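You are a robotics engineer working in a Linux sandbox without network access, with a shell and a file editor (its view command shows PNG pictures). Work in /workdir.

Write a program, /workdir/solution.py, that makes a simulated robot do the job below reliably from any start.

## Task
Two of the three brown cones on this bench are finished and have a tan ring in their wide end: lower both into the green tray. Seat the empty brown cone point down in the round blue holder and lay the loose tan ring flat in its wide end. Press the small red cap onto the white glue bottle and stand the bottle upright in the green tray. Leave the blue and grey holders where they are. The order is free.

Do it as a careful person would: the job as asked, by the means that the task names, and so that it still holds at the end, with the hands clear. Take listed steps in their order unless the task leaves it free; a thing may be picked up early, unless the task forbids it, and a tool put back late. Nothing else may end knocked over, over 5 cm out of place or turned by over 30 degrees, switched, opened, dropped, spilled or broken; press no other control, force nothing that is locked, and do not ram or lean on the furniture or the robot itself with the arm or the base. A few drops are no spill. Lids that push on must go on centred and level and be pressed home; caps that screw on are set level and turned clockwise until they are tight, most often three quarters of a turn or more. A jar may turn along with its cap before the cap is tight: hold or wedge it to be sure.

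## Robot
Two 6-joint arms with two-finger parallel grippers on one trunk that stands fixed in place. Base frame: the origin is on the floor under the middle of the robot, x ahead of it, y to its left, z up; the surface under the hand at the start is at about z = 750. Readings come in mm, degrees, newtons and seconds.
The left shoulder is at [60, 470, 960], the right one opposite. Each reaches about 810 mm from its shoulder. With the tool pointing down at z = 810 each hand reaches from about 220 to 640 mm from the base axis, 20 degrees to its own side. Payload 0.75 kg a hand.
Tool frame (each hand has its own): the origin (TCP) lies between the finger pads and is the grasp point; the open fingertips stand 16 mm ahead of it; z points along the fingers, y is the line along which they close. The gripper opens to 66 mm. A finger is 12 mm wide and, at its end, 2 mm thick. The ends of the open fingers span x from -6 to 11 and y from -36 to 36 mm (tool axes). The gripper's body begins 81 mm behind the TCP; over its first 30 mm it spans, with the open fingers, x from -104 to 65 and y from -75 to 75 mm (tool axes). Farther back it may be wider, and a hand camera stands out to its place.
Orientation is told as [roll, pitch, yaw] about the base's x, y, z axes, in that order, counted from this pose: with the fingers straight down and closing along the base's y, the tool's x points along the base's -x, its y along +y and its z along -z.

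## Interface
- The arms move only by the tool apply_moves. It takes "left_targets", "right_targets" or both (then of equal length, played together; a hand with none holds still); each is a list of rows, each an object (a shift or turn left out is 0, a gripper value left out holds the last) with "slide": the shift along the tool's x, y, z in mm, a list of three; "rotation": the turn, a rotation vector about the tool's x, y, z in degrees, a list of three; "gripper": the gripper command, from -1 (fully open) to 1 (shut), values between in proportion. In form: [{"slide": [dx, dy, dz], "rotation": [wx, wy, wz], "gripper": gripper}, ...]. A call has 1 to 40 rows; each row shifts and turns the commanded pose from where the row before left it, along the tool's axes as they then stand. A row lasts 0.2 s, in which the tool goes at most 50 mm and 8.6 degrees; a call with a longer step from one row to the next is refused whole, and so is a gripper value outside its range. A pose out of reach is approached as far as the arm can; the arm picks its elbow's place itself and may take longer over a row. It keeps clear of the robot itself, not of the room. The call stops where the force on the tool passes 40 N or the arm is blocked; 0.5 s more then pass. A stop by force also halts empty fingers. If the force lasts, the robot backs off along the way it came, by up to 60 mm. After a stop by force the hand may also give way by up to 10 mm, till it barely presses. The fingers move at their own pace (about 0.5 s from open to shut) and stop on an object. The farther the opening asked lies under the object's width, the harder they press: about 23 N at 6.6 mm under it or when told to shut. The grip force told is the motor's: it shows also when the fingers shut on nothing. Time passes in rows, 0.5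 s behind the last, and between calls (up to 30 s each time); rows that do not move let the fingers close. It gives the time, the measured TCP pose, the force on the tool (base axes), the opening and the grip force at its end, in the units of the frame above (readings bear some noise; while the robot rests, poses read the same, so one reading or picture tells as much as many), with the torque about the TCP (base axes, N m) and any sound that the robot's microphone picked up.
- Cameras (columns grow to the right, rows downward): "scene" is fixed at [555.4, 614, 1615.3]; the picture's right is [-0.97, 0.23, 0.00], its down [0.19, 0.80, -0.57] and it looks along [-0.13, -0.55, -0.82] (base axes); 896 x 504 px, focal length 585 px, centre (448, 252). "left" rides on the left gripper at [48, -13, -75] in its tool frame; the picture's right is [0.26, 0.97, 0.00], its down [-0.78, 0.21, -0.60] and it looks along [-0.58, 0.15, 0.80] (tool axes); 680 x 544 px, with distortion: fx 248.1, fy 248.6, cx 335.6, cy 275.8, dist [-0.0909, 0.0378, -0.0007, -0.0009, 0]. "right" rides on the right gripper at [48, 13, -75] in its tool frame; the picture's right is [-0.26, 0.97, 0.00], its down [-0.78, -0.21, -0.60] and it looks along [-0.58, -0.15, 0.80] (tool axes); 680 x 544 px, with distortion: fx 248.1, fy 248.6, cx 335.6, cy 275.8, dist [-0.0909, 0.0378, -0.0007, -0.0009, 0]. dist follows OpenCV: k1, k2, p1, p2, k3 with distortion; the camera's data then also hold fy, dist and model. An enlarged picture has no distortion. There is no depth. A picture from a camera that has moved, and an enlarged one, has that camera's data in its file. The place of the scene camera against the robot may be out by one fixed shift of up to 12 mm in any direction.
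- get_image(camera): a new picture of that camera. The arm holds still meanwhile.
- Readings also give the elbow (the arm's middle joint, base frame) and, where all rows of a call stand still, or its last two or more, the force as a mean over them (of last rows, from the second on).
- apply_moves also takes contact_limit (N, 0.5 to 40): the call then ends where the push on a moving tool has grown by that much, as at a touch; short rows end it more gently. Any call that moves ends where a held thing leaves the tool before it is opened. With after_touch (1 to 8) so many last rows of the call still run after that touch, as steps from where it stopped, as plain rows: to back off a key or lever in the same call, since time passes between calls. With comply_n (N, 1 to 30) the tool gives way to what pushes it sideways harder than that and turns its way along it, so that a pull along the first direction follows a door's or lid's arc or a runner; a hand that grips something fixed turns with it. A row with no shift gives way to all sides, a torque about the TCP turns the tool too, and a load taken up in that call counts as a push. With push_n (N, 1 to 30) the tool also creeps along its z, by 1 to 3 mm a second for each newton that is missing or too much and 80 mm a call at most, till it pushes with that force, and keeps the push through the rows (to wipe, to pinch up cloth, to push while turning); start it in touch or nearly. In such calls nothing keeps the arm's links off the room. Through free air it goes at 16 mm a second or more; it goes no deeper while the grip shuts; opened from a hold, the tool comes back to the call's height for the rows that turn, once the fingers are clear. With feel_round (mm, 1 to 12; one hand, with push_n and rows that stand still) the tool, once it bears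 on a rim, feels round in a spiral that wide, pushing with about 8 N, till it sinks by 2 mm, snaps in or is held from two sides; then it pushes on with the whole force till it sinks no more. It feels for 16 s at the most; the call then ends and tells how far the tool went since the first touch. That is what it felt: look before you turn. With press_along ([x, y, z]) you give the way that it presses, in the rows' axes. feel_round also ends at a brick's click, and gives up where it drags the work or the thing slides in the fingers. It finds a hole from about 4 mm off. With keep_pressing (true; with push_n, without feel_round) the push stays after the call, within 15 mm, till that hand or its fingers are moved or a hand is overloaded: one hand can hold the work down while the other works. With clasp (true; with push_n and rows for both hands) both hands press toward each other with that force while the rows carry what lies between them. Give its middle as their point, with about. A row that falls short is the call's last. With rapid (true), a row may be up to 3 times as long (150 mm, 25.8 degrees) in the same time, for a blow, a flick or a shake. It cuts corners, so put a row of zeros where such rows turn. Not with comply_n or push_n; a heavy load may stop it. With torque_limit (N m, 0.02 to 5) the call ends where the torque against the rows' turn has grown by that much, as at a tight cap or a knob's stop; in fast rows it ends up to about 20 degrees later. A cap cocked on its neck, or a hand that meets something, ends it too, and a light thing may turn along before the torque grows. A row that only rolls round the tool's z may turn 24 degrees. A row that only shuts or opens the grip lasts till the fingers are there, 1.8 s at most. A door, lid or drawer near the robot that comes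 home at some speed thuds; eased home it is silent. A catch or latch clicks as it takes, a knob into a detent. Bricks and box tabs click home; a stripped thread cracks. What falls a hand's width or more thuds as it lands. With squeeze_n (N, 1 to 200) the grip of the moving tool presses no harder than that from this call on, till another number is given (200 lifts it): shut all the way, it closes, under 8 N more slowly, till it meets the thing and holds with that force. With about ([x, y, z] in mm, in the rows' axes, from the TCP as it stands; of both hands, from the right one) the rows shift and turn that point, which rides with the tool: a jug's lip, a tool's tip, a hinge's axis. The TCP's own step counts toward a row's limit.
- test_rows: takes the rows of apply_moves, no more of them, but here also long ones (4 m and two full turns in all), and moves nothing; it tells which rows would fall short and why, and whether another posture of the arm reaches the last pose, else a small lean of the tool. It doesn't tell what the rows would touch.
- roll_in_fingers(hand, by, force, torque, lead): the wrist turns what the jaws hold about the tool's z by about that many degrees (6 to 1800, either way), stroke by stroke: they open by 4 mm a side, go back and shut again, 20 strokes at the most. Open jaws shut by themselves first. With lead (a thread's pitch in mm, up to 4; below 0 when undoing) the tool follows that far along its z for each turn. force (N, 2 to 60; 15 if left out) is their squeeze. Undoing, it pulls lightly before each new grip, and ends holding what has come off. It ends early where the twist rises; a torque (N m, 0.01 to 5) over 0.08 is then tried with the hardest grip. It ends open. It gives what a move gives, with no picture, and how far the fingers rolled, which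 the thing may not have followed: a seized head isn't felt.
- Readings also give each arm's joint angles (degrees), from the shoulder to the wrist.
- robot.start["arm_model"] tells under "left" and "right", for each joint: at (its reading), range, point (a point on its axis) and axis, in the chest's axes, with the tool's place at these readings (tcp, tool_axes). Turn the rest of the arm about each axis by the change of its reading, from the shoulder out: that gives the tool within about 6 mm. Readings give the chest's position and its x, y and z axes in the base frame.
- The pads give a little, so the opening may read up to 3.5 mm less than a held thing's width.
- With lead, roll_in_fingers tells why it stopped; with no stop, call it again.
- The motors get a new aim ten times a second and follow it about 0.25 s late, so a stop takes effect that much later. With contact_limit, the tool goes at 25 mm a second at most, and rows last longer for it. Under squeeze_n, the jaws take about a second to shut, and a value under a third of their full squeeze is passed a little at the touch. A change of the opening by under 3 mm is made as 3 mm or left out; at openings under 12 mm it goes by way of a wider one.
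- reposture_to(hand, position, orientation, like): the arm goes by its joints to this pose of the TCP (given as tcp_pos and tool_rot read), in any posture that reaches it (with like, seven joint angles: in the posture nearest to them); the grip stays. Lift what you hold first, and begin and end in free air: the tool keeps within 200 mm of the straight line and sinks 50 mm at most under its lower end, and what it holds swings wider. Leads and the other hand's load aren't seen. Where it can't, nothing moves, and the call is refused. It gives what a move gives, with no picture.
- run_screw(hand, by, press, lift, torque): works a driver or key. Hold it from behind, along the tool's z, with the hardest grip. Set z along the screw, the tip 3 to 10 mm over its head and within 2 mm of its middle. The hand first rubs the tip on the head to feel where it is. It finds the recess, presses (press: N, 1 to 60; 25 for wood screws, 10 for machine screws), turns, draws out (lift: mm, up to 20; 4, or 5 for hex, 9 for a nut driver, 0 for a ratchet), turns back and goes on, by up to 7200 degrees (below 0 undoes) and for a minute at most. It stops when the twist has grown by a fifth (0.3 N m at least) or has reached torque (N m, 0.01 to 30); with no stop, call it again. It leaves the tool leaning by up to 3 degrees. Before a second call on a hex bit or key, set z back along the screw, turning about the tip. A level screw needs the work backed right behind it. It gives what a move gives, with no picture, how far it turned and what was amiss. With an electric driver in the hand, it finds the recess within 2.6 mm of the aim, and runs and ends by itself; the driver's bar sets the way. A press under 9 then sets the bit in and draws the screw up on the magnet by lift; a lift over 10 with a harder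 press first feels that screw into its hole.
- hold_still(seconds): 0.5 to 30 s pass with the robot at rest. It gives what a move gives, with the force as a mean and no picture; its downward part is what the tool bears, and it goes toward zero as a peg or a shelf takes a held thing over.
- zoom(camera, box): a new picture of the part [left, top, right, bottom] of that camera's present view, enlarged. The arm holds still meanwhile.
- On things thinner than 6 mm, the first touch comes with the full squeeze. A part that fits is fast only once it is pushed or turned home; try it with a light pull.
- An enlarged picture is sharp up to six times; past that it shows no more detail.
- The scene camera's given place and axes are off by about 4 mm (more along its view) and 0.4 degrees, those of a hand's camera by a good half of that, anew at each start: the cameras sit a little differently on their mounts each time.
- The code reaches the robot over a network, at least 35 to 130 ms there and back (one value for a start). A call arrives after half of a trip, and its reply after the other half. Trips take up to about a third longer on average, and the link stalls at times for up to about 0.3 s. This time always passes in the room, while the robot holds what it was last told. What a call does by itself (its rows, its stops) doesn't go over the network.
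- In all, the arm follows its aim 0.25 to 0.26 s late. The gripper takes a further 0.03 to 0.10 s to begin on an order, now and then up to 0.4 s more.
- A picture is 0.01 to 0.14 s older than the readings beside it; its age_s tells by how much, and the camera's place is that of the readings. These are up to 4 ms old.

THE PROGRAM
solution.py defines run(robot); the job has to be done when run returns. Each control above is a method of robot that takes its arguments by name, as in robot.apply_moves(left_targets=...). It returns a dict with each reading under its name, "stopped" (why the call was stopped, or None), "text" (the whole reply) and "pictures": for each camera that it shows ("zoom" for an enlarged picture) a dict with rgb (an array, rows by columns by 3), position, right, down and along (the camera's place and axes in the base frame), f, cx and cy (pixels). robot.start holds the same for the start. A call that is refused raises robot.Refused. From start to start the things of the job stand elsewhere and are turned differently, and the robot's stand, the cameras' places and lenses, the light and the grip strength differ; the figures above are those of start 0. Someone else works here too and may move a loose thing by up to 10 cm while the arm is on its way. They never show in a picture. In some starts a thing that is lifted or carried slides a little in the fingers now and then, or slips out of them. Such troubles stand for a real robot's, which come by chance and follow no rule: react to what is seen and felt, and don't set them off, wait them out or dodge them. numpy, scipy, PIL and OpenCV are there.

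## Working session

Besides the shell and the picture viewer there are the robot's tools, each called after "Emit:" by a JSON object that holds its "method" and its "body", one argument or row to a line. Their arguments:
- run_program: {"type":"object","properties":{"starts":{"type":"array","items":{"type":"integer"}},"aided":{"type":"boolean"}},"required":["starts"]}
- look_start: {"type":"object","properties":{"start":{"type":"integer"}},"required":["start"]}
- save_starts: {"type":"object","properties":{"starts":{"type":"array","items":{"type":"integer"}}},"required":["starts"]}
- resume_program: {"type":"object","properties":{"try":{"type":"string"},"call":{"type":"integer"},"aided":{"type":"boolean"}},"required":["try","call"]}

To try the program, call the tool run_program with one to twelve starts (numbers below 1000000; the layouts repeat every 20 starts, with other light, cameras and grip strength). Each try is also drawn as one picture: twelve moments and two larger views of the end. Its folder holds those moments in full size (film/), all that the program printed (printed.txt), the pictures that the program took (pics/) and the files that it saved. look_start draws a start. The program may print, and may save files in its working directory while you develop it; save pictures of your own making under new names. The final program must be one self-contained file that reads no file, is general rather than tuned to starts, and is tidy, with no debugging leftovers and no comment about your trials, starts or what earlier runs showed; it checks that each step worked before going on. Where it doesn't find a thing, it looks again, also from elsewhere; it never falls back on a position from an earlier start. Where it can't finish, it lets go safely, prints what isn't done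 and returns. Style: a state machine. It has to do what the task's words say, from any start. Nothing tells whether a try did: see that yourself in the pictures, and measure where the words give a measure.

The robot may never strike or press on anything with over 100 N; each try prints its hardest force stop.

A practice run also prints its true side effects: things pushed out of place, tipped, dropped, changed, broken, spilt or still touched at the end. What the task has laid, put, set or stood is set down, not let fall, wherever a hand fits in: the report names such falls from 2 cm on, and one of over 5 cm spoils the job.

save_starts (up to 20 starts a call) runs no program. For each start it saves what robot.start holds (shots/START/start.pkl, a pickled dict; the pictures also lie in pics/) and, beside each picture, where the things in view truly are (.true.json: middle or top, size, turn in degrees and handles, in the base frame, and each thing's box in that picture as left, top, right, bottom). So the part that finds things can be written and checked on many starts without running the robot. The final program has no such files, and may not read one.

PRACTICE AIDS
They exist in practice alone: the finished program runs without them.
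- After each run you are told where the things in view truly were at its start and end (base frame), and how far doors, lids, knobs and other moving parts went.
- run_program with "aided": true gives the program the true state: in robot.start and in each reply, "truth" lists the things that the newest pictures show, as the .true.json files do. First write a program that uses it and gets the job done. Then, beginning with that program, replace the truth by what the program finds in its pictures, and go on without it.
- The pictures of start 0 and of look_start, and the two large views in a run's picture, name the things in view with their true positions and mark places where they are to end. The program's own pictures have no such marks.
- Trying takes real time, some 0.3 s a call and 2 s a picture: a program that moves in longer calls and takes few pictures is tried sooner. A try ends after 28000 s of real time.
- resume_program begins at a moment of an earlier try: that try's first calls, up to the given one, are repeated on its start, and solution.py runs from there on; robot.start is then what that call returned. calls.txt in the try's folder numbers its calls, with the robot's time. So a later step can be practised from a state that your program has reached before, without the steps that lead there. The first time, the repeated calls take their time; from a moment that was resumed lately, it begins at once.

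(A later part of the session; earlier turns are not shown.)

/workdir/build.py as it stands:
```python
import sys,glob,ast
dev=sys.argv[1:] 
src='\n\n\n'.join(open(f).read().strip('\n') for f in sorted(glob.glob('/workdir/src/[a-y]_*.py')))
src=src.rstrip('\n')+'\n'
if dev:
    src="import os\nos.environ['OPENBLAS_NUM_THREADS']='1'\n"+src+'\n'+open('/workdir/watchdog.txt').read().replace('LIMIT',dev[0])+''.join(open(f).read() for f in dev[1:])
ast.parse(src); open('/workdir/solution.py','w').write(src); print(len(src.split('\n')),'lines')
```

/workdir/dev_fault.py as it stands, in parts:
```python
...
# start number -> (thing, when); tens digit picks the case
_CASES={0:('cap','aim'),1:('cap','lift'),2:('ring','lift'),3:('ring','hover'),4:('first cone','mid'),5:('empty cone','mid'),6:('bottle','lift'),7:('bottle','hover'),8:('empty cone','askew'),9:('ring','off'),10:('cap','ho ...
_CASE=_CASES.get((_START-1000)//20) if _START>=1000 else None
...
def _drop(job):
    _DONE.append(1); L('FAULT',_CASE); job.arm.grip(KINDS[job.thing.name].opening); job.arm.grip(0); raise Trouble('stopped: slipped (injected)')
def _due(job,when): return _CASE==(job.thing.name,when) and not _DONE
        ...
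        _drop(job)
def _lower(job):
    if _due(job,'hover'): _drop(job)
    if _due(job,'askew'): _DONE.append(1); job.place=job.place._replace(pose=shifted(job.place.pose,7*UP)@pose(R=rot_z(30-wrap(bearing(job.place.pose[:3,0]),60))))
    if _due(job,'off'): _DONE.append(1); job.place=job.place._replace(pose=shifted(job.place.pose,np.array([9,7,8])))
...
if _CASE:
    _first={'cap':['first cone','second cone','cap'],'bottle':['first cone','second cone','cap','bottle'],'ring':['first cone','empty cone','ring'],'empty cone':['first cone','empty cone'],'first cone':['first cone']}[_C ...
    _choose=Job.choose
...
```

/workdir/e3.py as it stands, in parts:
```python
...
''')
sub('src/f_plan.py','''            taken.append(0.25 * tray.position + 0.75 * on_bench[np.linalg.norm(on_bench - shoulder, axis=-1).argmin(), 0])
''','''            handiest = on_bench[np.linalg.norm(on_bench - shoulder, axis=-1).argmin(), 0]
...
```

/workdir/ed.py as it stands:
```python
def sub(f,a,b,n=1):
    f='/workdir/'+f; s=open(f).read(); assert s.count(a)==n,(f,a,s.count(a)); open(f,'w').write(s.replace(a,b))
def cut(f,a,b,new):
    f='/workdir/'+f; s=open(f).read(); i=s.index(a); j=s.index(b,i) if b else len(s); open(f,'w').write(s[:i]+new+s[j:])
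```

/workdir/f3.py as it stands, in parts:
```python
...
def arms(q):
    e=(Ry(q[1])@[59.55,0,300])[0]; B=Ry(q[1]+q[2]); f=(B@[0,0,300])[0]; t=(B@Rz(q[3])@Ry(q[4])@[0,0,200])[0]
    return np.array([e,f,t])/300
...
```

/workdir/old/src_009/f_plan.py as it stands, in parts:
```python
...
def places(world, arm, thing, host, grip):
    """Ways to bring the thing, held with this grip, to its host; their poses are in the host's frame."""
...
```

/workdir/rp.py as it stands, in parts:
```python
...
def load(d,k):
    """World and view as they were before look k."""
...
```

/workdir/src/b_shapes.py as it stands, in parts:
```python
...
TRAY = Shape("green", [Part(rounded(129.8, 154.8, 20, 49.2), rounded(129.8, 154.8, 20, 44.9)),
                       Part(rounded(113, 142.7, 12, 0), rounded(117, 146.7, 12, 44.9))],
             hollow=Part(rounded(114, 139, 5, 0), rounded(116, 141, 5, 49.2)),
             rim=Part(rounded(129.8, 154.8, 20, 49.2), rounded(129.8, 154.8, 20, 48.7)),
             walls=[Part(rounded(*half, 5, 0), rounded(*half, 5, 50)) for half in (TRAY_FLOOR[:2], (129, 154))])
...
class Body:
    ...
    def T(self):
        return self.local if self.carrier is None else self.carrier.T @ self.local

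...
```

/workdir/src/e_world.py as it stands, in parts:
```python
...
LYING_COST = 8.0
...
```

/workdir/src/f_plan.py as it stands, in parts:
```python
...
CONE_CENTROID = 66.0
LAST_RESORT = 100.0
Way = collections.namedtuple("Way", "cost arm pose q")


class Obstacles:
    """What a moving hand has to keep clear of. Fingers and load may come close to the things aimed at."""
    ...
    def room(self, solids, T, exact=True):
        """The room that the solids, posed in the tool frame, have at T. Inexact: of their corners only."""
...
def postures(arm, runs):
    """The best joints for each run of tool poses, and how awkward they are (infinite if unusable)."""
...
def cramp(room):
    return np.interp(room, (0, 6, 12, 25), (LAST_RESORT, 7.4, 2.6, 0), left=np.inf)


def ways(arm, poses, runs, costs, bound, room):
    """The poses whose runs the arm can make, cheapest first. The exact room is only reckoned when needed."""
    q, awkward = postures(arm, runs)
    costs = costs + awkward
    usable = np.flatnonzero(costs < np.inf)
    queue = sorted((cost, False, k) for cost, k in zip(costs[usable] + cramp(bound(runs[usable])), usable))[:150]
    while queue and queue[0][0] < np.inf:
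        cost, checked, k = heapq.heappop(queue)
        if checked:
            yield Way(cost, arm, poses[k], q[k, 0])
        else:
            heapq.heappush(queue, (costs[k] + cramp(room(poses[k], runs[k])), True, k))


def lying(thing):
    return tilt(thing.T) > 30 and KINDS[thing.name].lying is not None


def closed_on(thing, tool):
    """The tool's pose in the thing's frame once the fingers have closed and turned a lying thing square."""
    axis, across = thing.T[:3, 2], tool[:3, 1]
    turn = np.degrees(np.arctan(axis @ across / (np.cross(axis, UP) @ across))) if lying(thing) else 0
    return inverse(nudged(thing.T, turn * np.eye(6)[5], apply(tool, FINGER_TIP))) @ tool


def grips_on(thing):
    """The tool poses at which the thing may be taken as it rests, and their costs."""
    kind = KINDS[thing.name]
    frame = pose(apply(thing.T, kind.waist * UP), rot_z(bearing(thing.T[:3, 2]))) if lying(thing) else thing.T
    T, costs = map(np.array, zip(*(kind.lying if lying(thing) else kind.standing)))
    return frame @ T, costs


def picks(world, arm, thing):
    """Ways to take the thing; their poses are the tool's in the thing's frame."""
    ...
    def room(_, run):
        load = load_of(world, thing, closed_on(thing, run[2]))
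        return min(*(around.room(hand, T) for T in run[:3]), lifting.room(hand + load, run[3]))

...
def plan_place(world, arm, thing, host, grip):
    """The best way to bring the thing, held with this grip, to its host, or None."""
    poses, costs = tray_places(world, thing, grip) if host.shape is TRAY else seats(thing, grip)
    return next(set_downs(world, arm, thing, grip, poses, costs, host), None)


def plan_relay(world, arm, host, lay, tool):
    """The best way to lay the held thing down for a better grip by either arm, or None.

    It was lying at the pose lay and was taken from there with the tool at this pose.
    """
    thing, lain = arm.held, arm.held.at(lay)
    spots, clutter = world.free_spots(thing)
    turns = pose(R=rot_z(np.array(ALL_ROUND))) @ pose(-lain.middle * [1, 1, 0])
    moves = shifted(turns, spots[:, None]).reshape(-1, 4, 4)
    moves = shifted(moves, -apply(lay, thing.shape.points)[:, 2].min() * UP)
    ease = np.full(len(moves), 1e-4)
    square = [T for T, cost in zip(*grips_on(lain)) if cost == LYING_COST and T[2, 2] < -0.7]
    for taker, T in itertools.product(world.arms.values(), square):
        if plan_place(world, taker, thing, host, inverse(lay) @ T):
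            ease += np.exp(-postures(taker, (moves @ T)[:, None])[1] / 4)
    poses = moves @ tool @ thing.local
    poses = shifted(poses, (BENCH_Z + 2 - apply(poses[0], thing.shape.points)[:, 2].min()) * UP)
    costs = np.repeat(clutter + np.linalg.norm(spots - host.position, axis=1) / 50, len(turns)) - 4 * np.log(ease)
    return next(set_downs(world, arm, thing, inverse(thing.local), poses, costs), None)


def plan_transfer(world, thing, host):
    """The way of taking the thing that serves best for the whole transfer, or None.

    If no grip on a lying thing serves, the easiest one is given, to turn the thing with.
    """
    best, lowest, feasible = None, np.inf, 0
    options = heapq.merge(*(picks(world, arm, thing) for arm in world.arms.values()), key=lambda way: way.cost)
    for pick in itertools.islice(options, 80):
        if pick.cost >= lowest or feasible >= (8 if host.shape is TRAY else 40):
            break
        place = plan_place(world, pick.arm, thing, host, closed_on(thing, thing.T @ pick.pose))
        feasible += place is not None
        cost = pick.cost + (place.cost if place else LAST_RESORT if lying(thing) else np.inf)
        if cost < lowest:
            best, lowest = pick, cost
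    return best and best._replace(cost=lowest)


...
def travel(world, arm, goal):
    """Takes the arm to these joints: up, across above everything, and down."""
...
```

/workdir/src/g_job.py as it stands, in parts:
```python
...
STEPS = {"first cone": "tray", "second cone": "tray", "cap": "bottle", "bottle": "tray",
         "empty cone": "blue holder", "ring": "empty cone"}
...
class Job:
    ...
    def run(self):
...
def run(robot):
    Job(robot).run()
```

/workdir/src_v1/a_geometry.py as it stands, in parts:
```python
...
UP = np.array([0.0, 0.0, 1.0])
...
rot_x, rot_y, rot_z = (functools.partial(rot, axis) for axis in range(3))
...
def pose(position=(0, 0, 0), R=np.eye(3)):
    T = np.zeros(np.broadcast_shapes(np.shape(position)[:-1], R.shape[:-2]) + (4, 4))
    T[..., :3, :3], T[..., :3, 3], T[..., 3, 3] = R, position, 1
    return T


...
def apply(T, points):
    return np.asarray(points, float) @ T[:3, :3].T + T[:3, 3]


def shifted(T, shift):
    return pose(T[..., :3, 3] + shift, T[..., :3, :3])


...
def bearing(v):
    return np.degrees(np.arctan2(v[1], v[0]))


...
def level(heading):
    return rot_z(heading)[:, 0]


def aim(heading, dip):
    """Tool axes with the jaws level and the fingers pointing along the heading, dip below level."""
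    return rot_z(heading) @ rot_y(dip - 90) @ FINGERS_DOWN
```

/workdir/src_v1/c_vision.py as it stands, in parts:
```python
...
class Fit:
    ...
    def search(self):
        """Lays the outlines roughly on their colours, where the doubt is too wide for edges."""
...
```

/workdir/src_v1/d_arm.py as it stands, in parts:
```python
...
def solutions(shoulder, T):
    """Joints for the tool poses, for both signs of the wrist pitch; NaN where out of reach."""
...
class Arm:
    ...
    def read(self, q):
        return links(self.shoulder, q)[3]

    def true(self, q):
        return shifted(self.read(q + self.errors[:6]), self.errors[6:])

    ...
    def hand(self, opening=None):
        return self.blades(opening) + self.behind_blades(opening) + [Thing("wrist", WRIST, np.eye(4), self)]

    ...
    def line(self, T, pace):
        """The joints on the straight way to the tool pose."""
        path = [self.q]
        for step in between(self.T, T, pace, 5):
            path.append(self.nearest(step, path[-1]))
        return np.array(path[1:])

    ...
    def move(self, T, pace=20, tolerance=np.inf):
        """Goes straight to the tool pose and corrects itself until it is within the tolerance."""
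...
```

```bash
cd /workdir && python - <<'E'
from ed import *
sub('src/f_plan.py','''    best, lowest, feasible = None, np.inf, 0
    options = heapq.merge(*(picks(world, arm, thing) for arm in world.arms.values()), key=lambda way: way.cost)
    for pick in itertools.islice(options, 80):
        if pick.cost >= lowest or feasible >= (8 if host.shape is TRAY else 40):
            break
        place = plan_place(world, pick.arm, thing, host, closed_on(thing, thing.T @ pick.pose))
        feasible += place is not None
        cost = pick.cost + (place.cost if place else LAST_RESORT if lying(thing) else np.inf)
''','''    best, lowest, places = None, np.inf, {}
    for pick in heapq.merge(*(picks(world, arm, thing) for arm in world.arms.values()), key=lambda way: way.cost):
        if pick.cost >= lowest:
            break
        grip = closed_on(thing, thing.T @ pick.pose)
        slant = pick.arm, round(bearing(grip[2, ::2]) / 5)
        if slant not in places:
            places[slant] = plan_place(world, pick.arm, thing, host, grip)
        cost = pick.cost + (places[slant].cost if places[slant] else LAST_RESORT if lying(thing) else np.inf)
''')
sub('src/f_plan.py','''cramp(bound(runs[usable])), usable))[:150]''','''cramp(bound(runs[usable])), usable))[:MOST_WAYS]''')
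sub('src/f_plan.py','''LAST_RESORT = 100.0
''','''LAST_RESORT = 100.0
MOST_WAYS = 300
''')
sub('src/f_plan.py','''    square = [T for T, cost in zip(*grips_on(lain)) if cost == LYING_COST and T[2, 2] < -0.7]
''','''    square = [T for T, cost in zip(*grips_on(lain)) if cost == LYING_COST]
''')
E
(timeout 550 python t30.py "bottle" 12 2 > /tmp/o1 2>&1) & (timeout 200 python t30.py "cap" 12 2 >/tmp/o2 2>&1;  timeout 350 python t30.py "second cone" 12 1 >>/tmp/o2 2>&1); wait; cat /tmp/o1 /tmp/o2 | grep -v "Warn\|ret = \|r=np"
```

```text
start30 T1 T2 T.(604,2,165) B1 B1 B0 
start31 B0 B0 B1 T.(569,1,59) T1 B1 
start32 B0 B0 T.(587,-27,75) B0 T0 T1 
start33 B1 T.(635,-147,165) B0 B0 B1 B0 
start34 B1 T.(653,-10,119) T1 B0 B1 B1 
start35 B1 T1 T.(697,-102,-135) B0 B1 B0 
start36 B1 T1 B1 B0 B0 B0 
start37 T1 B0 T1 T1 B1 T1 
start40 B0 B0 B0 T1 T.(682,116,-75) T.(596,39,75) 
start41 T.(610,-72,-149) B1 B0 T1 B0 B1 
start42 B0 B0 T1 T1 B0 T1 
start43 B0 T1 B1 T1 T1 B1 
bottle bench [1.   0.58] tray [0.69 0.03] 0.4027777777777778 time 132.63088870048523 worst 4.708438396453857
start30 B0 B1 B0 B0 B0 B0 
start31 B0 B0 B0 B0 B0 B0 
start32 B0 B.(373,0,-45) B1 B0 T1 B1 
start33 B0 B0 B0 B0 B0 B1 
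start34 B0 B0 B0 B1 B1 B0 
start35 B0 B0 B0 B0 B0 B0 
start36 B0 B0 B1 B0 B0 B0 
start37 B0 B0 T0 B0 B0 B0 
start40 B.(411,-38,-75) B1 B0 B0 B0 B0 
start41 B0 B0 B0 B0 B.(361,-58,90) B1 
start42 B.(417,-128,119) B0 B0 B0 B1 B1 
start43 T0 B1 B0 B0 B0 B0 
cap bench [0.94 0.77] tray [1.   0.67] 0.041666666666666664 time 35.15645360946655 worst 1.1720638275146484
start30 T0 T.(598,-5,-150) B0 T0 B0 T0 
start31 B0 T0 B0 T0 B0 B0 
start32 B0 T.(546,-50,180) B0 T0 B0 T0 
start33 B0 T0 B0 T0 B.(590,21,29) B0 
start34 B0 T0 T.(637,12,-165) T0 T.(624,13,14) T0 
start35 B0 T0 B0 T0 B0 T0 
start36 B0 T0 B0 T0 B0 T0 
start37 B0 B0 B0 T0 B0 T0 
start40 T.(608,44,165) T.(642,64,-105) B0 T.(610,28,29) Bl(454,-175,-135) T0 
start41 T0 B0 B0 T0 B0 T0 
start42 B0 T0 B0 T0 B0 T0 
```

```bash
cd /workdir && cat > t33.py <<'E'
from rp import *
import re,cProfile,pstats
out=[]
def f():
  for d in sorted(glob.glob('/workdir/runs/020*'))[:6]:
    txt=open(d+'/log.txt').read(); line=[]
    for name,hostn in STEPS.items():
        m=re.search('== approach '+name,txt); k=int(re.search(r' look (\d+) ',txt[m.start():])[1]); w,v,st=load(d,k)
        old=re.findall(r'way %s (\w+) ([\d.]+)'%name,txt)[0]
        for a in w.arms.values():
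            a.q=solutions(a.shoulder,pose(a.shoulder + 265 * level(-60 * a.outward) + 90 * UP, aim(-60 * a.outward, 85)))[0]; a.T=a.true(a.q); a.opening=66
        t0=time.time(); way=plan_transfer(w,w.things[name],w.things[hostn]); line.append('%s %s%.1f/%s%s %.1fs'%(name[:4],way.arm.side[0],way.cost,old[0][0],old[1],time.time()-t0))
    print(d[-7:],' | '.join(line))
cProfile.run('f()','/tmp/prof'); pstats.Stats('/tmp/prof').sort_stats('cumtime').print_stats(14)
E
python t33.py | cut -c1-200 | grep -v '^$'
```

```text
start30 firs l5.7/l5.7 2.0s | seco r11.5/r14.0 1.3s | cap r3.4/r3.4 0.3s | bott l3.7/r5.8 0.5s | empt l1.5/l1.5 0.0s | ring l2.7/l2.1 0.0s
start31 firs l5.9/l5.9 2.0s | seco r10.9/r11.8 1.4s | cap r3.1/r3.1 0.2s | bott l4.1/r5.5 0.6s | empt l2.4/l2.4 0.1s | ring l2.6/l2.0 0.1s
start32 firs l6.6/l6.6 1.6s | seco r11.2/r12.4 1.3s | cap l2.2/r11.5 0.2s | bott l3.6/r7.1 0.6s | empt l4.2/l4.2 0.1s | ring l6.3/l5.7 0.1s
start33 firs r8.8/r8.8 1.8s | seco r8.0/r7.9 1.6s | cap r1.1/r1.1 0.1s | bott r5.9/r6.3 0.4s | empt l1.2/l1.2 0.1s | ring l6.5/l5.3 0.1s
start34 firs l6.9/l6.9 1.5s | seco r11.3/r11.3 1.3s | cap l2.5/l15.7 0.2s | bott l3.8/l3.8 0.6s | empt l3.4/l3.4 0.1s | ring l4.4/l3.7 0.1s
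start35 firs r9.8/r9.8 2.8s | seco r5.7/r5.7 1.6s | cap r2.3/r2.3 0.1s | bott r4.5/r4.8 0.7s | empt l3.6/l3.6 0.1s | ring l4.5/l3.7 0.1s
Sat Dec 26 01:40:25 2026    /tmp/prof
         3624949 function calls (3622350 primitive calls) in 26.522 seconds
   Ordered by: cumulative time
   List reduced from 438 to 14 due to restriction <14>
   ncalls  tottime  percall  cumtime  percall filename:lineno(function)
        1    0.000    0.000   26.524   26.524 {built-in method builtins.exec}
        1    0.001    0.001   26.524   26.524 <string>:1(<module>)
        1    0.018    0.018   26.523   26.523 /workdir/t33.py:4(f)
       36    0.012    0.000   25.251    0.701 /workdir/src/f_plan.py:201(plan_transfer)
     1087    0.056    0.000   22.097    0.020 /workdir/src/f_plan.py:64(ways)
      134    0.015    0.000   21.134    0.158 /workdir/src/f_plan.py:174(plan_place)
  438/366    0.002    0.000   19.188    0.052 {built-in method builtins.next}
     7713   11.137    0.001   16.066    0.002 /workdir/src/f_plan.py:20(room)
      134    0.001    0.000   10.652    0.079 /workdir/src/f_plan.py:171(<lambda>)
      206    0.411    0.002    5.655    0.027 /workdir/src/f_plan.py:44(postures)
   428492    4.972    0.000    4.972    0.000 {method 'reduce' of 'numpy.ufunc' objects}
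    51447    0.041    0.000    2.785    0.000 {built-in method builtins.min}
   122477    0.091    0.000    2.743    0.000 /workdir/src/f_plan.py:30(<genexpr>)
```

```bash
cd /workdir && python - <<'E'
from ed import *
sub('dev_fault.py',"15:('empty cone','hover')}","15:('empty cone','hover'),16:('first cone','tray'),17:('second cone','tray'),18:('first cone','far'),19:('empty cone','far'),20:('bottle','tray'),21:('second cone','far')}")
sub('dev_fault.py',"""def _lower(job):""","""    if _due(job,'tray') or _due(job,'far'):
        a=job.arm; rng=np.random.default_rng(_START); tray=job.things['tray']
        cloud=np.vstack([apply(t.T,t.shape.cloud) for t in job.things.values() if job.thing not in (t,t.carrier)])
        for _ in range(3000):
            s=apply(tray.T,[rng.uniform(-70,70),rng.uniform(-90,90),0]) if _CASE[1]=='tray' else np.array([rng.uniform(450,680),a.outward*rng.uniform(250,470),750])
            if np.linalg.norm(cloud[:,:2]-s[:2],axis=1).min()<(55 if _CASE[1]=='tray' else 80): continue
            R=aim(bearing(s-a.shoulder)+rng.uniform(-50,50),rng.uniform(30,70))@rot_z(rng.uniform(-100,100))
            T=pose(s+125*UP,R); q,c=postures(a,np.array([[shifted(T,50*UP),T]]))
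            if c[0]<8 and Obstacles(job.world,a,carried=job.thing).room(a.hand(),T)>10: break
        travel(job.world,a,q[0,0]); a.move(T); _drop(job)
def _lower(job):""")
sub('dev_fault.py',"'first cone':['first cone']}","'first cone':['first cone'],'second cone':['first cone','second cone']}")
E
python build.py 2400 dev_log.py dev_fault.py && timeout 400 python d2.py 19 0 | tail -1
```

```text
2143 lines
  right 0.9|tr 0.7 0.92 2.7|bl 0.4 1.00 2.3|gr 0.6 0.81 1.5|fi 0.0 0.00 1.8|se 1.0 0.85 2.6|em 0.8 0.90 1.8|ri 0.0 0.00 0.8|bo 1.0 0.46 1.7
```

Emit:
{"method": "run_program", "body": {
  "starts": [1321,1326,1333,1342,1347,1354,1366,1373,1385,1390,1404,1428],
  "aided": true
}}

```text
start 1321: the program ran to its end; ended at 422 s after 172 calls; force stops 0; side effects: none; picture: runs/023_start1321/film.png
truly, at the start (base frame, mm): finished cone middle [355.0, 148.0, 804.0], turned -90.0 degrees; green packing tray middle [570.0, -2.0, 775.0], turned -90.0 degrees; finished cone middle [400.0, -192.0, 804.0], turned -90.0 degrees; brown cone middle [610.0, 248.0, 799.0], turned 164.0 degrees; blue cone holder top [355.0, 148.0, 755.0], turned -90.0 degrees; tan ring middle [399.0, 305.0, 758.0], turned -82.0 degrees; glue bottle middle [335.0, -43.0, 804.0], turned 91.0 degrees; green packing tray top [570.0, -2.0, 754.0], turned -90.0 degrees; cone holder middle [400.0, -192.0, 776.0], turned -90.0 degrees; glue bottle cap middle [350.0, 70.0, 767.0], turned -90.0 degrees; cone holder middle [355.0, 148.0, 776.0], turned -90.0 degrees; marker pen middle [650.0, -252.0, 759.0], turned -90.0 degrees
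truly, at the end (base frame, mm): finished cone middle [569.0, 179.0, 800.0], turned 61.0 degrees; green packing tray middle [570.0, -2.0, 775.0], turned -90.0 degrees; finished cone middle [400.0, -192.0, 804.0], turned -90.0 degrees; brown cone middle [514.0, 35.0, 772.0], turned 106.0 degrees; blue cone holder top [354.0, 148.0, 755.0], turned -90.0 degrees; tan ring middle [399.0, 305.0, 758.0], turned -82.0 degrees; glue bottle middle [335.0, -43.0, 804.0], turned 91.0 degrees; green packing tray top [570.0, -2.0, 754.0], turned -90.0 degrees; cone holder middle [354.0, 148.0, 776.0], turned -90.0 degrees; cone holder middle [400.0, -192.0, 776.0], turned -90.0 degrees; glue bottle cap middle [350.0, 70.0, 767.0], turned -90.0 degrees
truly, parts that move: drill chuck turns from 0 (shut) to 360 (open) degrees: 0 at the start, 0 to 0 on the way, 0 at the end; drill quill slides from 0 (shut) to 46 (open) mm: -0 at the start, -0 to -0 on the way, -0 at the end
carry: stopped: slipped (injected)
approach: the first cone has moved
Not done: a finished cone is not in the tray; the cap is not pressed onto the bottle; the bottle does not stand in the tray; the empty cone is not seated in the blue holder; the ring does not lie flat in its cone

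start 1326: the program ran to its end; ended at 431 s after 148 calls; force stops 0; side effects: finished cone on the floor; finished cone was dropped, not set down; picture: runs/023_start1326/film.png
truly, at the start (base frame, mm): finished cone middle [405.0, 82.0, 804.0], turned -90.0 degrees; green packing tray middle [620.0, -53.0, 775.0], turned 93.0 degrees; finished cone middle [450.0, -258.0, 804.0], turned -90.0 degrees; brown cone middle [623.0, 177.0, 799.0], turned -112.0 degrees; blue cone holder top [405.0, 82.0, 755.0], turned -90.0 degrees; tan ring middle [422.0, 302.0, 758.0], turned 133.0 degrees; glue bottle middle [384.0, -118.0, 804.0], turned -94.0 degrees; green packing tray top [620.0, -53.0, 754.0], turned 93.0 degrees; cone holder middle [405.0, 82.0, 776.0], turned -90.0 degrees; glue bottle cap middle [400.0, -180.0, 767.0], turned -90.0 degrees; cone holder middle [450.0, -258.0, 776.0], turned -90.0 degrees
truly, at the end (base frame, mm): finished cone middle [-180.0, -492.0, 18.0], turned 38.0 degrees; green packing tray middle [620.0, -53.0, 775.0], turned 93.0 degrees; finished cone middle [450.0, -258.0, 804.0], turned -90.0 degrees; brown cone middle [623.0, 177.0, 799.0], turned -112.0 degrees; blue cone holder top [405.0, 81.0, 755.0], turned -90.0 degrees; tan ring middle [422.0, 302.0, 758.0], turned 133.0 degrees; glue bottle middle [384.0, -118.0, 804.0], turned -94.0 degrees; green packing tray top [620.0, -53.0, 754.0], turned 93.0 degrees; glue bottle cap middle [400.0, -180.0, 767.0], turned -90.0 degrees; cone holder middle [405.0, 81.0, 776.0], turned -90.0 degrees; cone holder middle [450.0, -258.0, 776.0], turned -90.0 degrees
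carry: stopped: slipped (injected)
Not done: a finished cone is not in the tray; a finished cone is not in the tray; the cap is not pressed onto the bottle; the bottle does not stand in the tray; the empty cone is not seated in the blue holder; the ring does not lie flat in its cone

start 1333: the program ran to its end; ended at 451 s after 153 calls; force stops 0; side effects: finished cone is still touched; picture: runs/023_start1333/film.png
truly, at the start (base frame, mm): finished cone middle [405.0, -9.0, 804.0], turned -90.0 degrees; green packing tray middle [667.0, -147.0, 775.0], turned -86.0 degrees; finished cone middle [450.0, -349.0, 804.0], turned -90.0 degrees; brown cone middle [525.0, 48.0, 799.0], turned 14.0 degrees; blue cone holder top [405.0, -9.0, 755.0], turned -90.0 degrees; tan ring middle [390.0, 196.0, 758.0], turned 135.0 degrees; glue bottle middle [425.0, -248.0, 804.0], turned 137.0 degrees; green packing tray top [667.0, -147.0, 754.0], turned -86.0 degrees; cone holder middle [405.0, -9.0, 776.0], turned -90.0 degrees; glue bottle cap middle [400.0, -80.0, 767.0], turned -90.0 degrees; cone holder middle [450.0, -349.0, 776.0], turned -90.0 degrees
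truly, at the end (base frame, mm): finished cone middle [182.0, -268.0, 1018.0], turned -118.0 degrees; green packing tray middle [667.0, -147.0, 775.0], turned -86.0 degrees; finished cone middle [450.0, -349.0, 804.0], turned -90.0 degrees; brown cone middle [525.0, 48.0, 799.0], turned 14.0 degrees; blue cone holder top [405.0, -9.0, 755.0], turned -90.0 degrees; tan ring middle [390.0, 196.0, 758.0], turned 135.0 degrees; glue bottle middle [425.0, -248.0, 804.0], turned 137.0 degrees; green packing tray top [667.0, -147.0, 754.0], turned -86.0 degrees; glue bottle cap middle [400.0, -80.0, 767.0], turned -90.0 degrees; cone holder middle [450.0, -349.0, 776.0], turned -90.0 degrees; cone holder middle [405.0, -9.0, 776.0], turned -90.0 degrees
truly, parts that move: drill chuck turns from 0 (shut) to 360 (open) degrees: 0 at the start, 0 to 0 on the way, 0 at the end; drill quill slides from 0 (shut) to 46 (open) mm: -0 at the start, -0 to -0 on the way, -0 at the end
carry: stopped: slipped (injected)
lower: the first cone has slid in the fingers
Not done: a finished cone is not in the tray; a finished cone is not in the tray; the cap is not pressed onto the bottle; the bottle does not stand in the tray; the empty cone is not seated in the blue holder; the ring does not lie flat in its cone

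start 1342: the program ran to its end; ended at 172 s after 72 calls; force stops 0; side effects: none; picture: runs/023_start1342/film.png
truly, at the start (base frame, mm): finished cone middle [375.0, 50.0, 804.0], turned -90.0 degrees; green packing tray middle [590.0, -100.0, 775.0], turned -90.0 degrees; finished cone middle [420.0, -290.0, 804.0], turned -90.0 degrees; brown cone middle [661.0, 100.0, 799.0], turned -93.0 degrees; blue cone holder top [375.0, 50.0, 755.0], turned -90.0 degrees; tan ring middle [419.0, 186.0, 758.0], turned -63.0 degrees; glue bottle middle [406.0, -74.0, 804.0], turned -22.0 degrees; green packing tray top [590.0, -100.0, 754.0], turned -90.0 degrees; glue bottle cap middle [400.0, -180.0, 767.0], turned -90.0 degrees; cone holder middle [420.0, -290.0, 776.0], turned -90.0 degrees; cone holder middle [375.0, 50.0, 776.0], turned -90.0 degrees; marker pen middle [670.0, -350.0, 759.0], turned -90.0 degrees
truly, at the end (base frame, mm): finished cone middle [597.0, -56.0, 772.0], turned 171.0 degrees; green packing tray middle [590.0, -100.0, 775.0], turned -90.0 degrees; finished cone middle [494.0, -71.0, 772.0], turned 147.0 degrees; brown cone middle [661.0, 100.0, 799.0], turned -93.0 degrees; blue cone holder top [376.0, 51.0, 755.0], turned -86.0 degrees; tan ring middle [419.0, 186.0, 758.0], turned -63.0 degrees; glue bottle middle [406.0, -74.0, 804.0], turned -22.0 degrees; green packing tray top [590.0, -100.0, 754.0], turned -90.0 degrees; glue bottle cap middle [400.0, -180.0, 767.0], turned -90.0 degrees; cone holder middle [419.0, -290.0, 776.0], turned -90.0 degrees; cone holder middle [376.0, 51.0, 776.0], turned -86.0 degrees
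carry: stopped: slipped (injected)
Not done: the cap is not pressed onto the bottle; the bottle does not stand in the tray; the empty cone is not seated in the blue holder; the ring does not lie flat in its cone

start 1347: the program ran to its end; ended at 201 s after 98 calls; force stops 0; side effects: none; picture: runs/023_start1347/film.png
truly, at the start (base frame, mm): finished cone middle [405.0, 23.0, 804.0], turned -90.0 degrees; green packing tray middle [620.0, -127.0, 775.0], turned -90.0 degrees; finished cone middle [450.0, -317.0, 804.0], turned -90.0 degrees; brown cone middle [598.0, 111.0, 799.0], turned 98.0 degrees; blue cone holder top [405.0, 23.0, 755.0], turned -90.0 degrees; tan ring middle [481.0, 235.0, 758.0], turned -14.0 degrees; glue bottle middle [424.0, -154.0, 804.0], turned -108.0 degrees; green packing tray top [620.0, -127.0, 754.0], turned -90.0 degrees; glue bottle cap middle [400.0, -80.0, 767.0], turned -90.0 degrees; cone holder middle [450.0, -317.0, 776.0], turned -90.0 degrees; cone holder middle [405.0, 23.0, 776.0], turned -90.0 degrees
truly, at the end (base frame, mm): finished cone middle [603.0, -44.0, 772.0], turned 115.0 degrees; green packing tray middle [623.0, -127.0, 775.0], turned -90.0 degrees; finished cone middle [648.0, -176.0, 772.0], turned 140.0 degrees; brown cone middle [598.0, 111.0, 799.0], turned 98.0 degrees; blue cone holder top [404.0, 21.0, 755.0], turned -90.0 degrees; tan ring middle [481.0, 235.0, 758.0], turned -14.0 degrees; glue bottle middle [424.0, -154.0, 804.0], turned -108.0 degrees; green packing tray top [623.0, -127.0, 754.0], turned -90.0 degrees; glue bottle cap middle [400.0, -80.0, 767.0], turned -90.0 degrees; cone holder middle [449.0, -316.0, 776.0], turned -91.0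 degrees; cone holder middle [404.0, 21.0, 776.0], turned -90.0 degrees
carry: stopped: slipped (injected)
Not done: the cap is not pressed onto the bottle; the bottle does not stand in the tray; the empty cone is not seated in the blue holder; the ring does not lie flat in its cone

start 1354: the program ran to its end; ended at 206 s after 97 calls; force stops 0; side effects: none; picture: runs/023_start1354/film.png
truly, at the start (base frame, mm): finished cone middle [355.0, 167.0, 804.0], turned -90.0 degrees; green packing tray middle [570.0, 17.0, 775.0], turned -90.0 degrees; finished cone middle [400.0, -173.0, 804.0], turned -90.0 degrees; brown cone middle [541.0, 254.0, 799.0], turned -177.0 degrees; blue cone holder top [355.0, 167.0, 755.0], turned -90.0 degrees; tan ring middle [327.0, 286.0, 758.0], turned -162.0 degrees; glue bottle middle [332.0, 17.0, 804.0], turned 33.0 degrees; green packing tray top [570.0, 17.0, 754.0], turned -90.0 degrees; cone holder middle [400.0, -173.0, 776.0], turned -90.0 degrees; glue bottle cap middle [350.0, 70.0, 767.0], turned -90.0 degrees; cone holder middle [355.0, 167.0, 776.0], turned -90.0 degrees; marker pen middle [650.0, -233.0, 759.0], turned -90.0 degrees
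truly, at the end (base frame, mm): finished cone middle [549.0, 39.0, 772.0], turned 29.0 degrees; green packing tray middle [570.0, 17.0, 775.0], turned -90.0 degrees; finished cone middle [511.0, -69.0, 772.0], turned -89.0 degrees; brown cone middle [541.0, 254.0, 799.0], turned -177.0 degrees; blue cone holder top [354.0, 167.0, 755.0], turned -90.0 degrees; tan ring middle [327.0, 286.0, 758.0], turned -162.0 degrees; glue bottle middle [332.0, 17.0, 804.0], turned 33.0 degrees; green packing tray top [570.0, 17.0, 754.0], turned -90.0 degrees; cone holder middle [354.0, 167.0, 776.0], turned -90.0 degrees; cone holder middle [400.0, -173.0, 776.0], turned -90.0 degrees; glue bottle cap middle [350.0, 70.0, 767.0], turned -90.0 degrees
truly, parts that move: drill quill slides from 0 (shut) to 46 (open) mm: -0 at the start, -0 to -0 on the way, -0 at the end; drill chuck turns from 0 (shut) to 360 (open) degrees: 0 at the start, 0 to 0 on the way, 0 at the end
approach: the second cone has moved
carry: stopped: slipped (injected)
lower: the second cone has slid in the fingers
Not done: the cap is not pressed onto the bottle; the bottle does not stand in the tray; the empty cone is not seated in the blue holder; the ring does not lie flat in its cone

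start 1366: the program ran to its end; ended at 173 s after 74 calls; force stops 0; side effects: none; picture: runs/023_start1366/film.png
truly, at the start (base frame, mm): finished cone middle [405.0, 82.0, 804.0], turned -90.0 degrees; green packing tray middle [620.0, -53.0, 775.0], turned 93.0 degrees; finished cone middle [450.0, -258.0, 804.0], turned -90.0 degrees; brown cone middle [623.0, 177.0, 799.0], turned -112.0 degrees; blue cone holder top [405.0, 82.0, 755.0], turned -90.0 degrees; tan ring middle [422.0, 302.0, 758.0], turned 133.0 degrees; glue bottle middle [384.0, -118.0, 804.0], turned -94.0 degrees; green packing tray top [620.0, -53.0, 754.0], turned 93.0 degrees; cone holder middle [405.0, 82.0, 776.0], turned -90.0 degrees; glue bottle cap middle [400.0, -180.0, 767.0], turned -90.0 degrees; cone holder middle [450.0, -258.0, 776.0], turned -90.0 degrees
truly, at the end (base frame, mm): finished cone middle [684.0, -21.0, 772.0], turned 165.0 degrees; green packing tray middle [620.0, -47.0, 775.0], turned 92.0 degrees; finished cone middle [450.0, -258.0, 804.0], turned -90.0 degrees; brown cone middle [623.0, 177.0, 799.0], turned -112.0 degrees; blue cone holder top [405.0, 82.0, 755.0], turned -90.0 degrees; tan ring middle [422.0, 302.0, 758.0], turned 133.0 degrees; glue bottle middle [384.0, -118.0, 804.0], turned -94.0 degrees; green packing tray top [620.0, -47.0, 754.0], turned 92.0 degrees; glue bottle cap middle [400.0, -180.0, 767.0], turned -90.0 degrees; cone holder middle [405.0, 82.0, 776.0], turned -90.0 degrees; cone holder middle [450.0, -258.0, 776.0], turned -90.0 degrees
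carry: stopped: slipped (injected)
Not done: a finished cone is not in the tray; the cap is not pressed onto the bottle; the bottle does not stand in the tray; the empty cone is not seated in the blue holder; the ring does not lie flat in its cone

start 1373: the program ran to its end; ended at 157 s after 72 calls; force stops 0; side effects: none; picture: runs/023_start1373/film.png
truly, at the start (base frame, mm): finished cone middle [405.0, -9.0, 804.0], turned -90.0 degrees; green packing tray middle [667.0, -147.0, 775.0], turned -86.0 degrees; finished cone middle [450.0, -349.0, 804.0], turned -90.0 degrees; brown cone middle [525.0, 48.0, 799.0], turned 14.0 degrees; blue cone holder top [405.0, -9.0, 755.0], turned -90.0 degrees; tan ring middle [390.0, 196.0, 758.0], turned 135.0 degrees; glue bottle middle [425.0, -248.0, 804.0], turned 137.0 degrees; green packing tray top [667.0, -147.0, 754.0], turned -86.0 degrees; cone holder middle [405.0, -9.0, 776.0], turned -90.0 degrees; glue bottle cap middle [400.0, -80.0, 767.0], turned -90.0 degrees; cone holder middle [450.0, -349.0, 776.0], turned -90.0 degrees
truly, at the end (base frame, mm): finished cone middle [591.0, -117.0, 772.0], turned -106.0 degrees; green packing tray middle [667.0, -145.0, 775.0], turned -86.0 degrees; finished cone middle [450.0, -349.0, 804.0], turned -90.0 degrees; brown cone middle [525.0, 48.0, 799.0], turned 14.0 degrees; blue cone holder top [404.0, -9.0, 755.0], turned -90.0 degrees; tan ring middle [390.0, 196.0, 758.0], turned 135.0 degrees; glue bottle middle [425.0, -248.0, 804.0], turned 137.0 degrees; green packing tray top [667.0, -145.0, 754.0], turned -86.0 degrees; glue bottle cap middle [400.0, -80.0, 767.0], turned -90.0 degrees; cone holder middle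 [450.0, -349.0, 776.0], turned -90.0 degrees; cone holder middle [404.0, -9.0, 776.0], turned -90.0 degrees
truly, parts that move: drill chuck turns from 0 (shut) to 360 (open) degrees: 0 at the start, 0 to 0 on the way, 0 at the end; drill quill slides from 0 (shut) to 46 (open) mm: -0 at the start, -0 to -0 on the way, -0 at the end
carry: stopped: slipped (injected)
Not done: a finished cone is not in the tray; the cap is not pressed onto the bottle; the bottle does not stand in the tray; the empty cone is not seated in the blue holder; the ring does not lie flat in its cone

start 1385: the program ran to its end; ended at 230 s after 113 calls; force stops 0; side effects: none; picture: runs/023_start1385/film.png
truly, at the start (base frame, mm): finished cone middle [405.0, 17.0, 804.0], turned -90.0 degrees; green packing tray middle [629.0, -96.0, 775.0], turned 91.0 degrees; finished cone middle [450.0, -323.0, 804.0], turned -90.0 degrees; brown cone middle [634.0, 114.0, 799.0], turned -46.0 degrees; blue cone holder top [405.0, 17.0, 755.0], turned -90.0 degrees; tan ring middle [444.0, 261.0, 758.0], turned 122.0 degrees; glue bottle middle [422.0, -131.0, 804.0], turned 122.0 degrees; green packing tray top [629.0, -96.0, 754.0], turned 91.0 degrees; cone holder middle [405.0, 17.0, 776.0], turned -90.0 degrees; glue bottle cap middle [400.0, -180.0, 767.0], turned -90.0 degrees; cone holder middle [450.0, -323.0, 776.0], turned -90.0 degrees
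truly, at the end (base frame, mm): finished cone middle [584.0, -57.0, 772.0], turned 61.0 degrees; green packing tray middle [629.0, -96.0, 775.0], turned 91.0 degrees; finished cone middle [450.0, -323.0, 804.0], turned -90.0 degrees; brown cone middle [408.0, 18.0, 804.0], turned 31.0 degrees; blue cone holder top [408.0, 18.0, 755.0], turned -89.0 degrees; tan ring middle [437.0, 240.0, 758.0], turned 116.0 degrees; glue bottle middle [422.0, -131.0, 804.0], turned 122.0 degrees; green packing tray top [629.0, -96.0, 754.0], turned 91.0 degrees; glue bottle cap middle [400.0, -180.0, 767.0], turned -90.0 degrees; cone holder middle [450.0, -323.0, 776.0], turned -90.0 degrees; cone holder middle [408.0, 18.0, 776.0], turned -89.0 degrees
carry: stopped: slipped (injected)
Not done: a finished cone is not in the tray; the cap is not pressed onto the bottle; the bottle does not stand in the tray; the ring does not lie flat in its cone

start 1390: the program ran to its end; ended at 224 s after 108 calls; force stops 0; side effects: none; picture: runs/023_start1390/film.png
truly, at the start (base frame, mm): finished cone middle [355.0, 164.0, 804.0], turned -90.0 degrees; green packing tray middle [570.0, 14.0, 775.0], turned -90.0 degrees; finished cone middle [400.0, -176.0, 804.0], turned -90.0 degrees; brown cone middle [598.0, 223.0, 799.0], turned 106.0 degrees; blue cone holder top [355.0, 164.0, 755.0], turned -90.0 degrees; tan ring middle [425.0, 358.0, 758.0], turned 122.0 degrees; glue bottle middle [346.0, -66.0, 804.0], turned -73.0 degrees; green packing tray top [570.0, 14.0, 754.0], turned -90.0 degrees; cone holder middle [400.0, -176.0, 776.0], turned -90.0 degrees; cone holder middle [355.0, 164.0, 776.0], turned -90.0 degrees; glue bottle cap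 middle [350.0, 70.0, 767.0], turned -90.0 degrees
truly, at the end (base frame, mm): finished cone middle [543.0, 35.0, 772.0], turned -2.0 degrees; green packing tray middle [570.0, 14.0, 775.0], turned -90.0 degrees; finished cone middle [400.0, -176.0, 804.0], turned -90.0 degrees; brown cone middle [354.0, 164.0, 804.0], turned -30.0 degrees; blue cone holder top [354.0, 164.0, 755.0], turned -90.0 degrees; tan ring middle [425.0, 358.0, 758.0], turned 122.0 degrees; glue bottle middle [346.0, -66.0, 804.0], turned -73.0 degrees; green packing tray top [570.0, 14.0, 754.0], turned -90.0 degrees; cone holder middle [354.0, 164.0, 776.0], turned -90.0 degrees; cone holder middle [400.0, -176.0, 776.0], turned -90.0 degrees; glue bottle cap middle [350.0, 70.0, 767.0], turned -90.0 degrees
carry: stopped: slipped (injected)
Not done: a finished cone is not in the tray; the cap is not pressed onto the bottle; the bottle does not stand in the tray; the ring does not lie flat in its cone

start 1404: the program ran to its end; ended at 478 s after 195 calls; force stops 0; side effects: glue tipped; picture: runs/023_start1404/film.png
truly, at the start (base frame, mm): finished cone middle [405.0, -87.0, 804.0], turned -90.0 degrees; green packing tray middle [649.0, -215.0, 775.0], turned 178.0 degrees; finished cone middle [450.0, -427.0, 804.0], turned -90.0 degrees; brown cone middle [568.0, 49.0, 799.0], turned -82.0 degrees; blue cone holder top [405.0, -87.0, 755.0], turned -90.0 degrees; tan ring middle [421.0, 118.0, 758.0], turned -143.0 degrees; glue bottle middle [400.0, -315.0, 804.0], turned -90.0 degrees; green packing tray top [649.0, -215.0, 754.0], turned 178.0 degrees; cone holder middle [405.0, -87.0, 776.0], turned -90.0 degrees; glue bottle cap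 middle [400.0, -180.0, 767.0], turned -90.0 degrees; cone holder middle [450.0, -427.0, 776.0], turned -90.0 degrees
truly, at the end (base frame, mm): finished cone middle [651.0, -180.0, 772.0], turned -152.0 degrees; green packing tray middle [649.0, -215.0, 775.0], turned 178.0 degrees; finished cone middle [620.0, -307.0, 772.0], turned 32.0 degrees; brown cone middle [568.0, 49.0, 799.0], turned -82.0 degrees; blue cone holder top [404.0, -88.0, 755.0], turned -90.0 degrees; tan ring middle [421.0, 118.0, 758.0], turned -143.0 degrees; glue bottle middle [732.0, -337.0, 791.0], turned 21.0 degrees; green packing tray top [649.0, -215.0, 754.0], turned 178.0 degrees; cone holder middle [404.0, -88.0, 776.0], turned -90.0 degrees; cone holder middle [449.0, -428.0, 776.0], turned -89.0 degrees
carry: stopped: slipped (injected)
Not done: the cap is not pressed onto the bottle; the bottle does not stand in the tray; the empty cone is not seated in the blue holder; the ring does not lie flat in its cone

start 1428: the program ran to its end; ended at 183 s after 90 calls; force stops 0; side effects: none; picture: runs/023_start1428/film.png
truly, at the start (base frame, mm): finished cone middle [405.0, 85.0, 804.0], turned -90.0 degrees; green packing tray middle [620.0, -65.0, 775.0], turned -90.0 degrees; finished cone middle [450.0, -255.0, 804.0], turned -90.0 degrees; brown cone middle [620.0, 152.0, 799.0], turned 131.0 degrees; blue cone holder top [405.0, 85.0, 755.0], turned -90.0 degrees; tan ring middle [496.0, 321.0, 758.0], turned 116.0 degrees; glue bottle middle [392.0, -78.0, 804.0], turned -3.0 degrees; green packing tray top [620.0, -65.0, 754.0], turned -90.0 degrees; glue bottle cap middle [400.0, 20.0, 767.0], turned -90.0 degrees; cone holder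 middle [405.0, 85.0, 776.0], turned -90.0 degrees; cone holder middle [450.0, -255.0, 776.0], turned -90.0 degrees
truly, at the end (base frame, mm): finished cone middle [611.0, -33.0, 772.0], turned -144.0 degrees; green packing tray middle [620.0, -65.0, 775.0], turned -90.0 degrees; finished cone middle [560.0, -113.0, 772.0], turned -133.0 degrees; brown cone middle [620.0, 152.0, 799.0], turned 131.0 degrees; blue cone holder top [405.0, 85.0, 755.0], turned -90.0 degrees; tan ring middle [496.0, 321.0, 758.0], turned 116.0 degrees; glue bottle middle [392.0, -78.0, 804.0], turned -3.0 degrees; green packing tray top [620.0, -65.0, 754.0], turned -90.0 degrees; cone holder middle [449.0, -255.0, 776.0], turned -90.0 degrees; cone holder middle [405.0, 85.0, 776.0], turned -90.0 degrees; glue bottle cap middle [400.0, 20.0, 767.0], turned -90.0 degrees
truly, parts that move: drill chuck turns from 0 (shut) to 360 (open) degrees: 0 at the start, 0 to 0 on the way, 0 at the end
carry: stopped: slipped (injected)
Not done: the cap is not pressed onto the bottle; the bottle does not stand in the tray; the empty cone is not seated in the blue holder; the ring does not lie flat in its cone
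```

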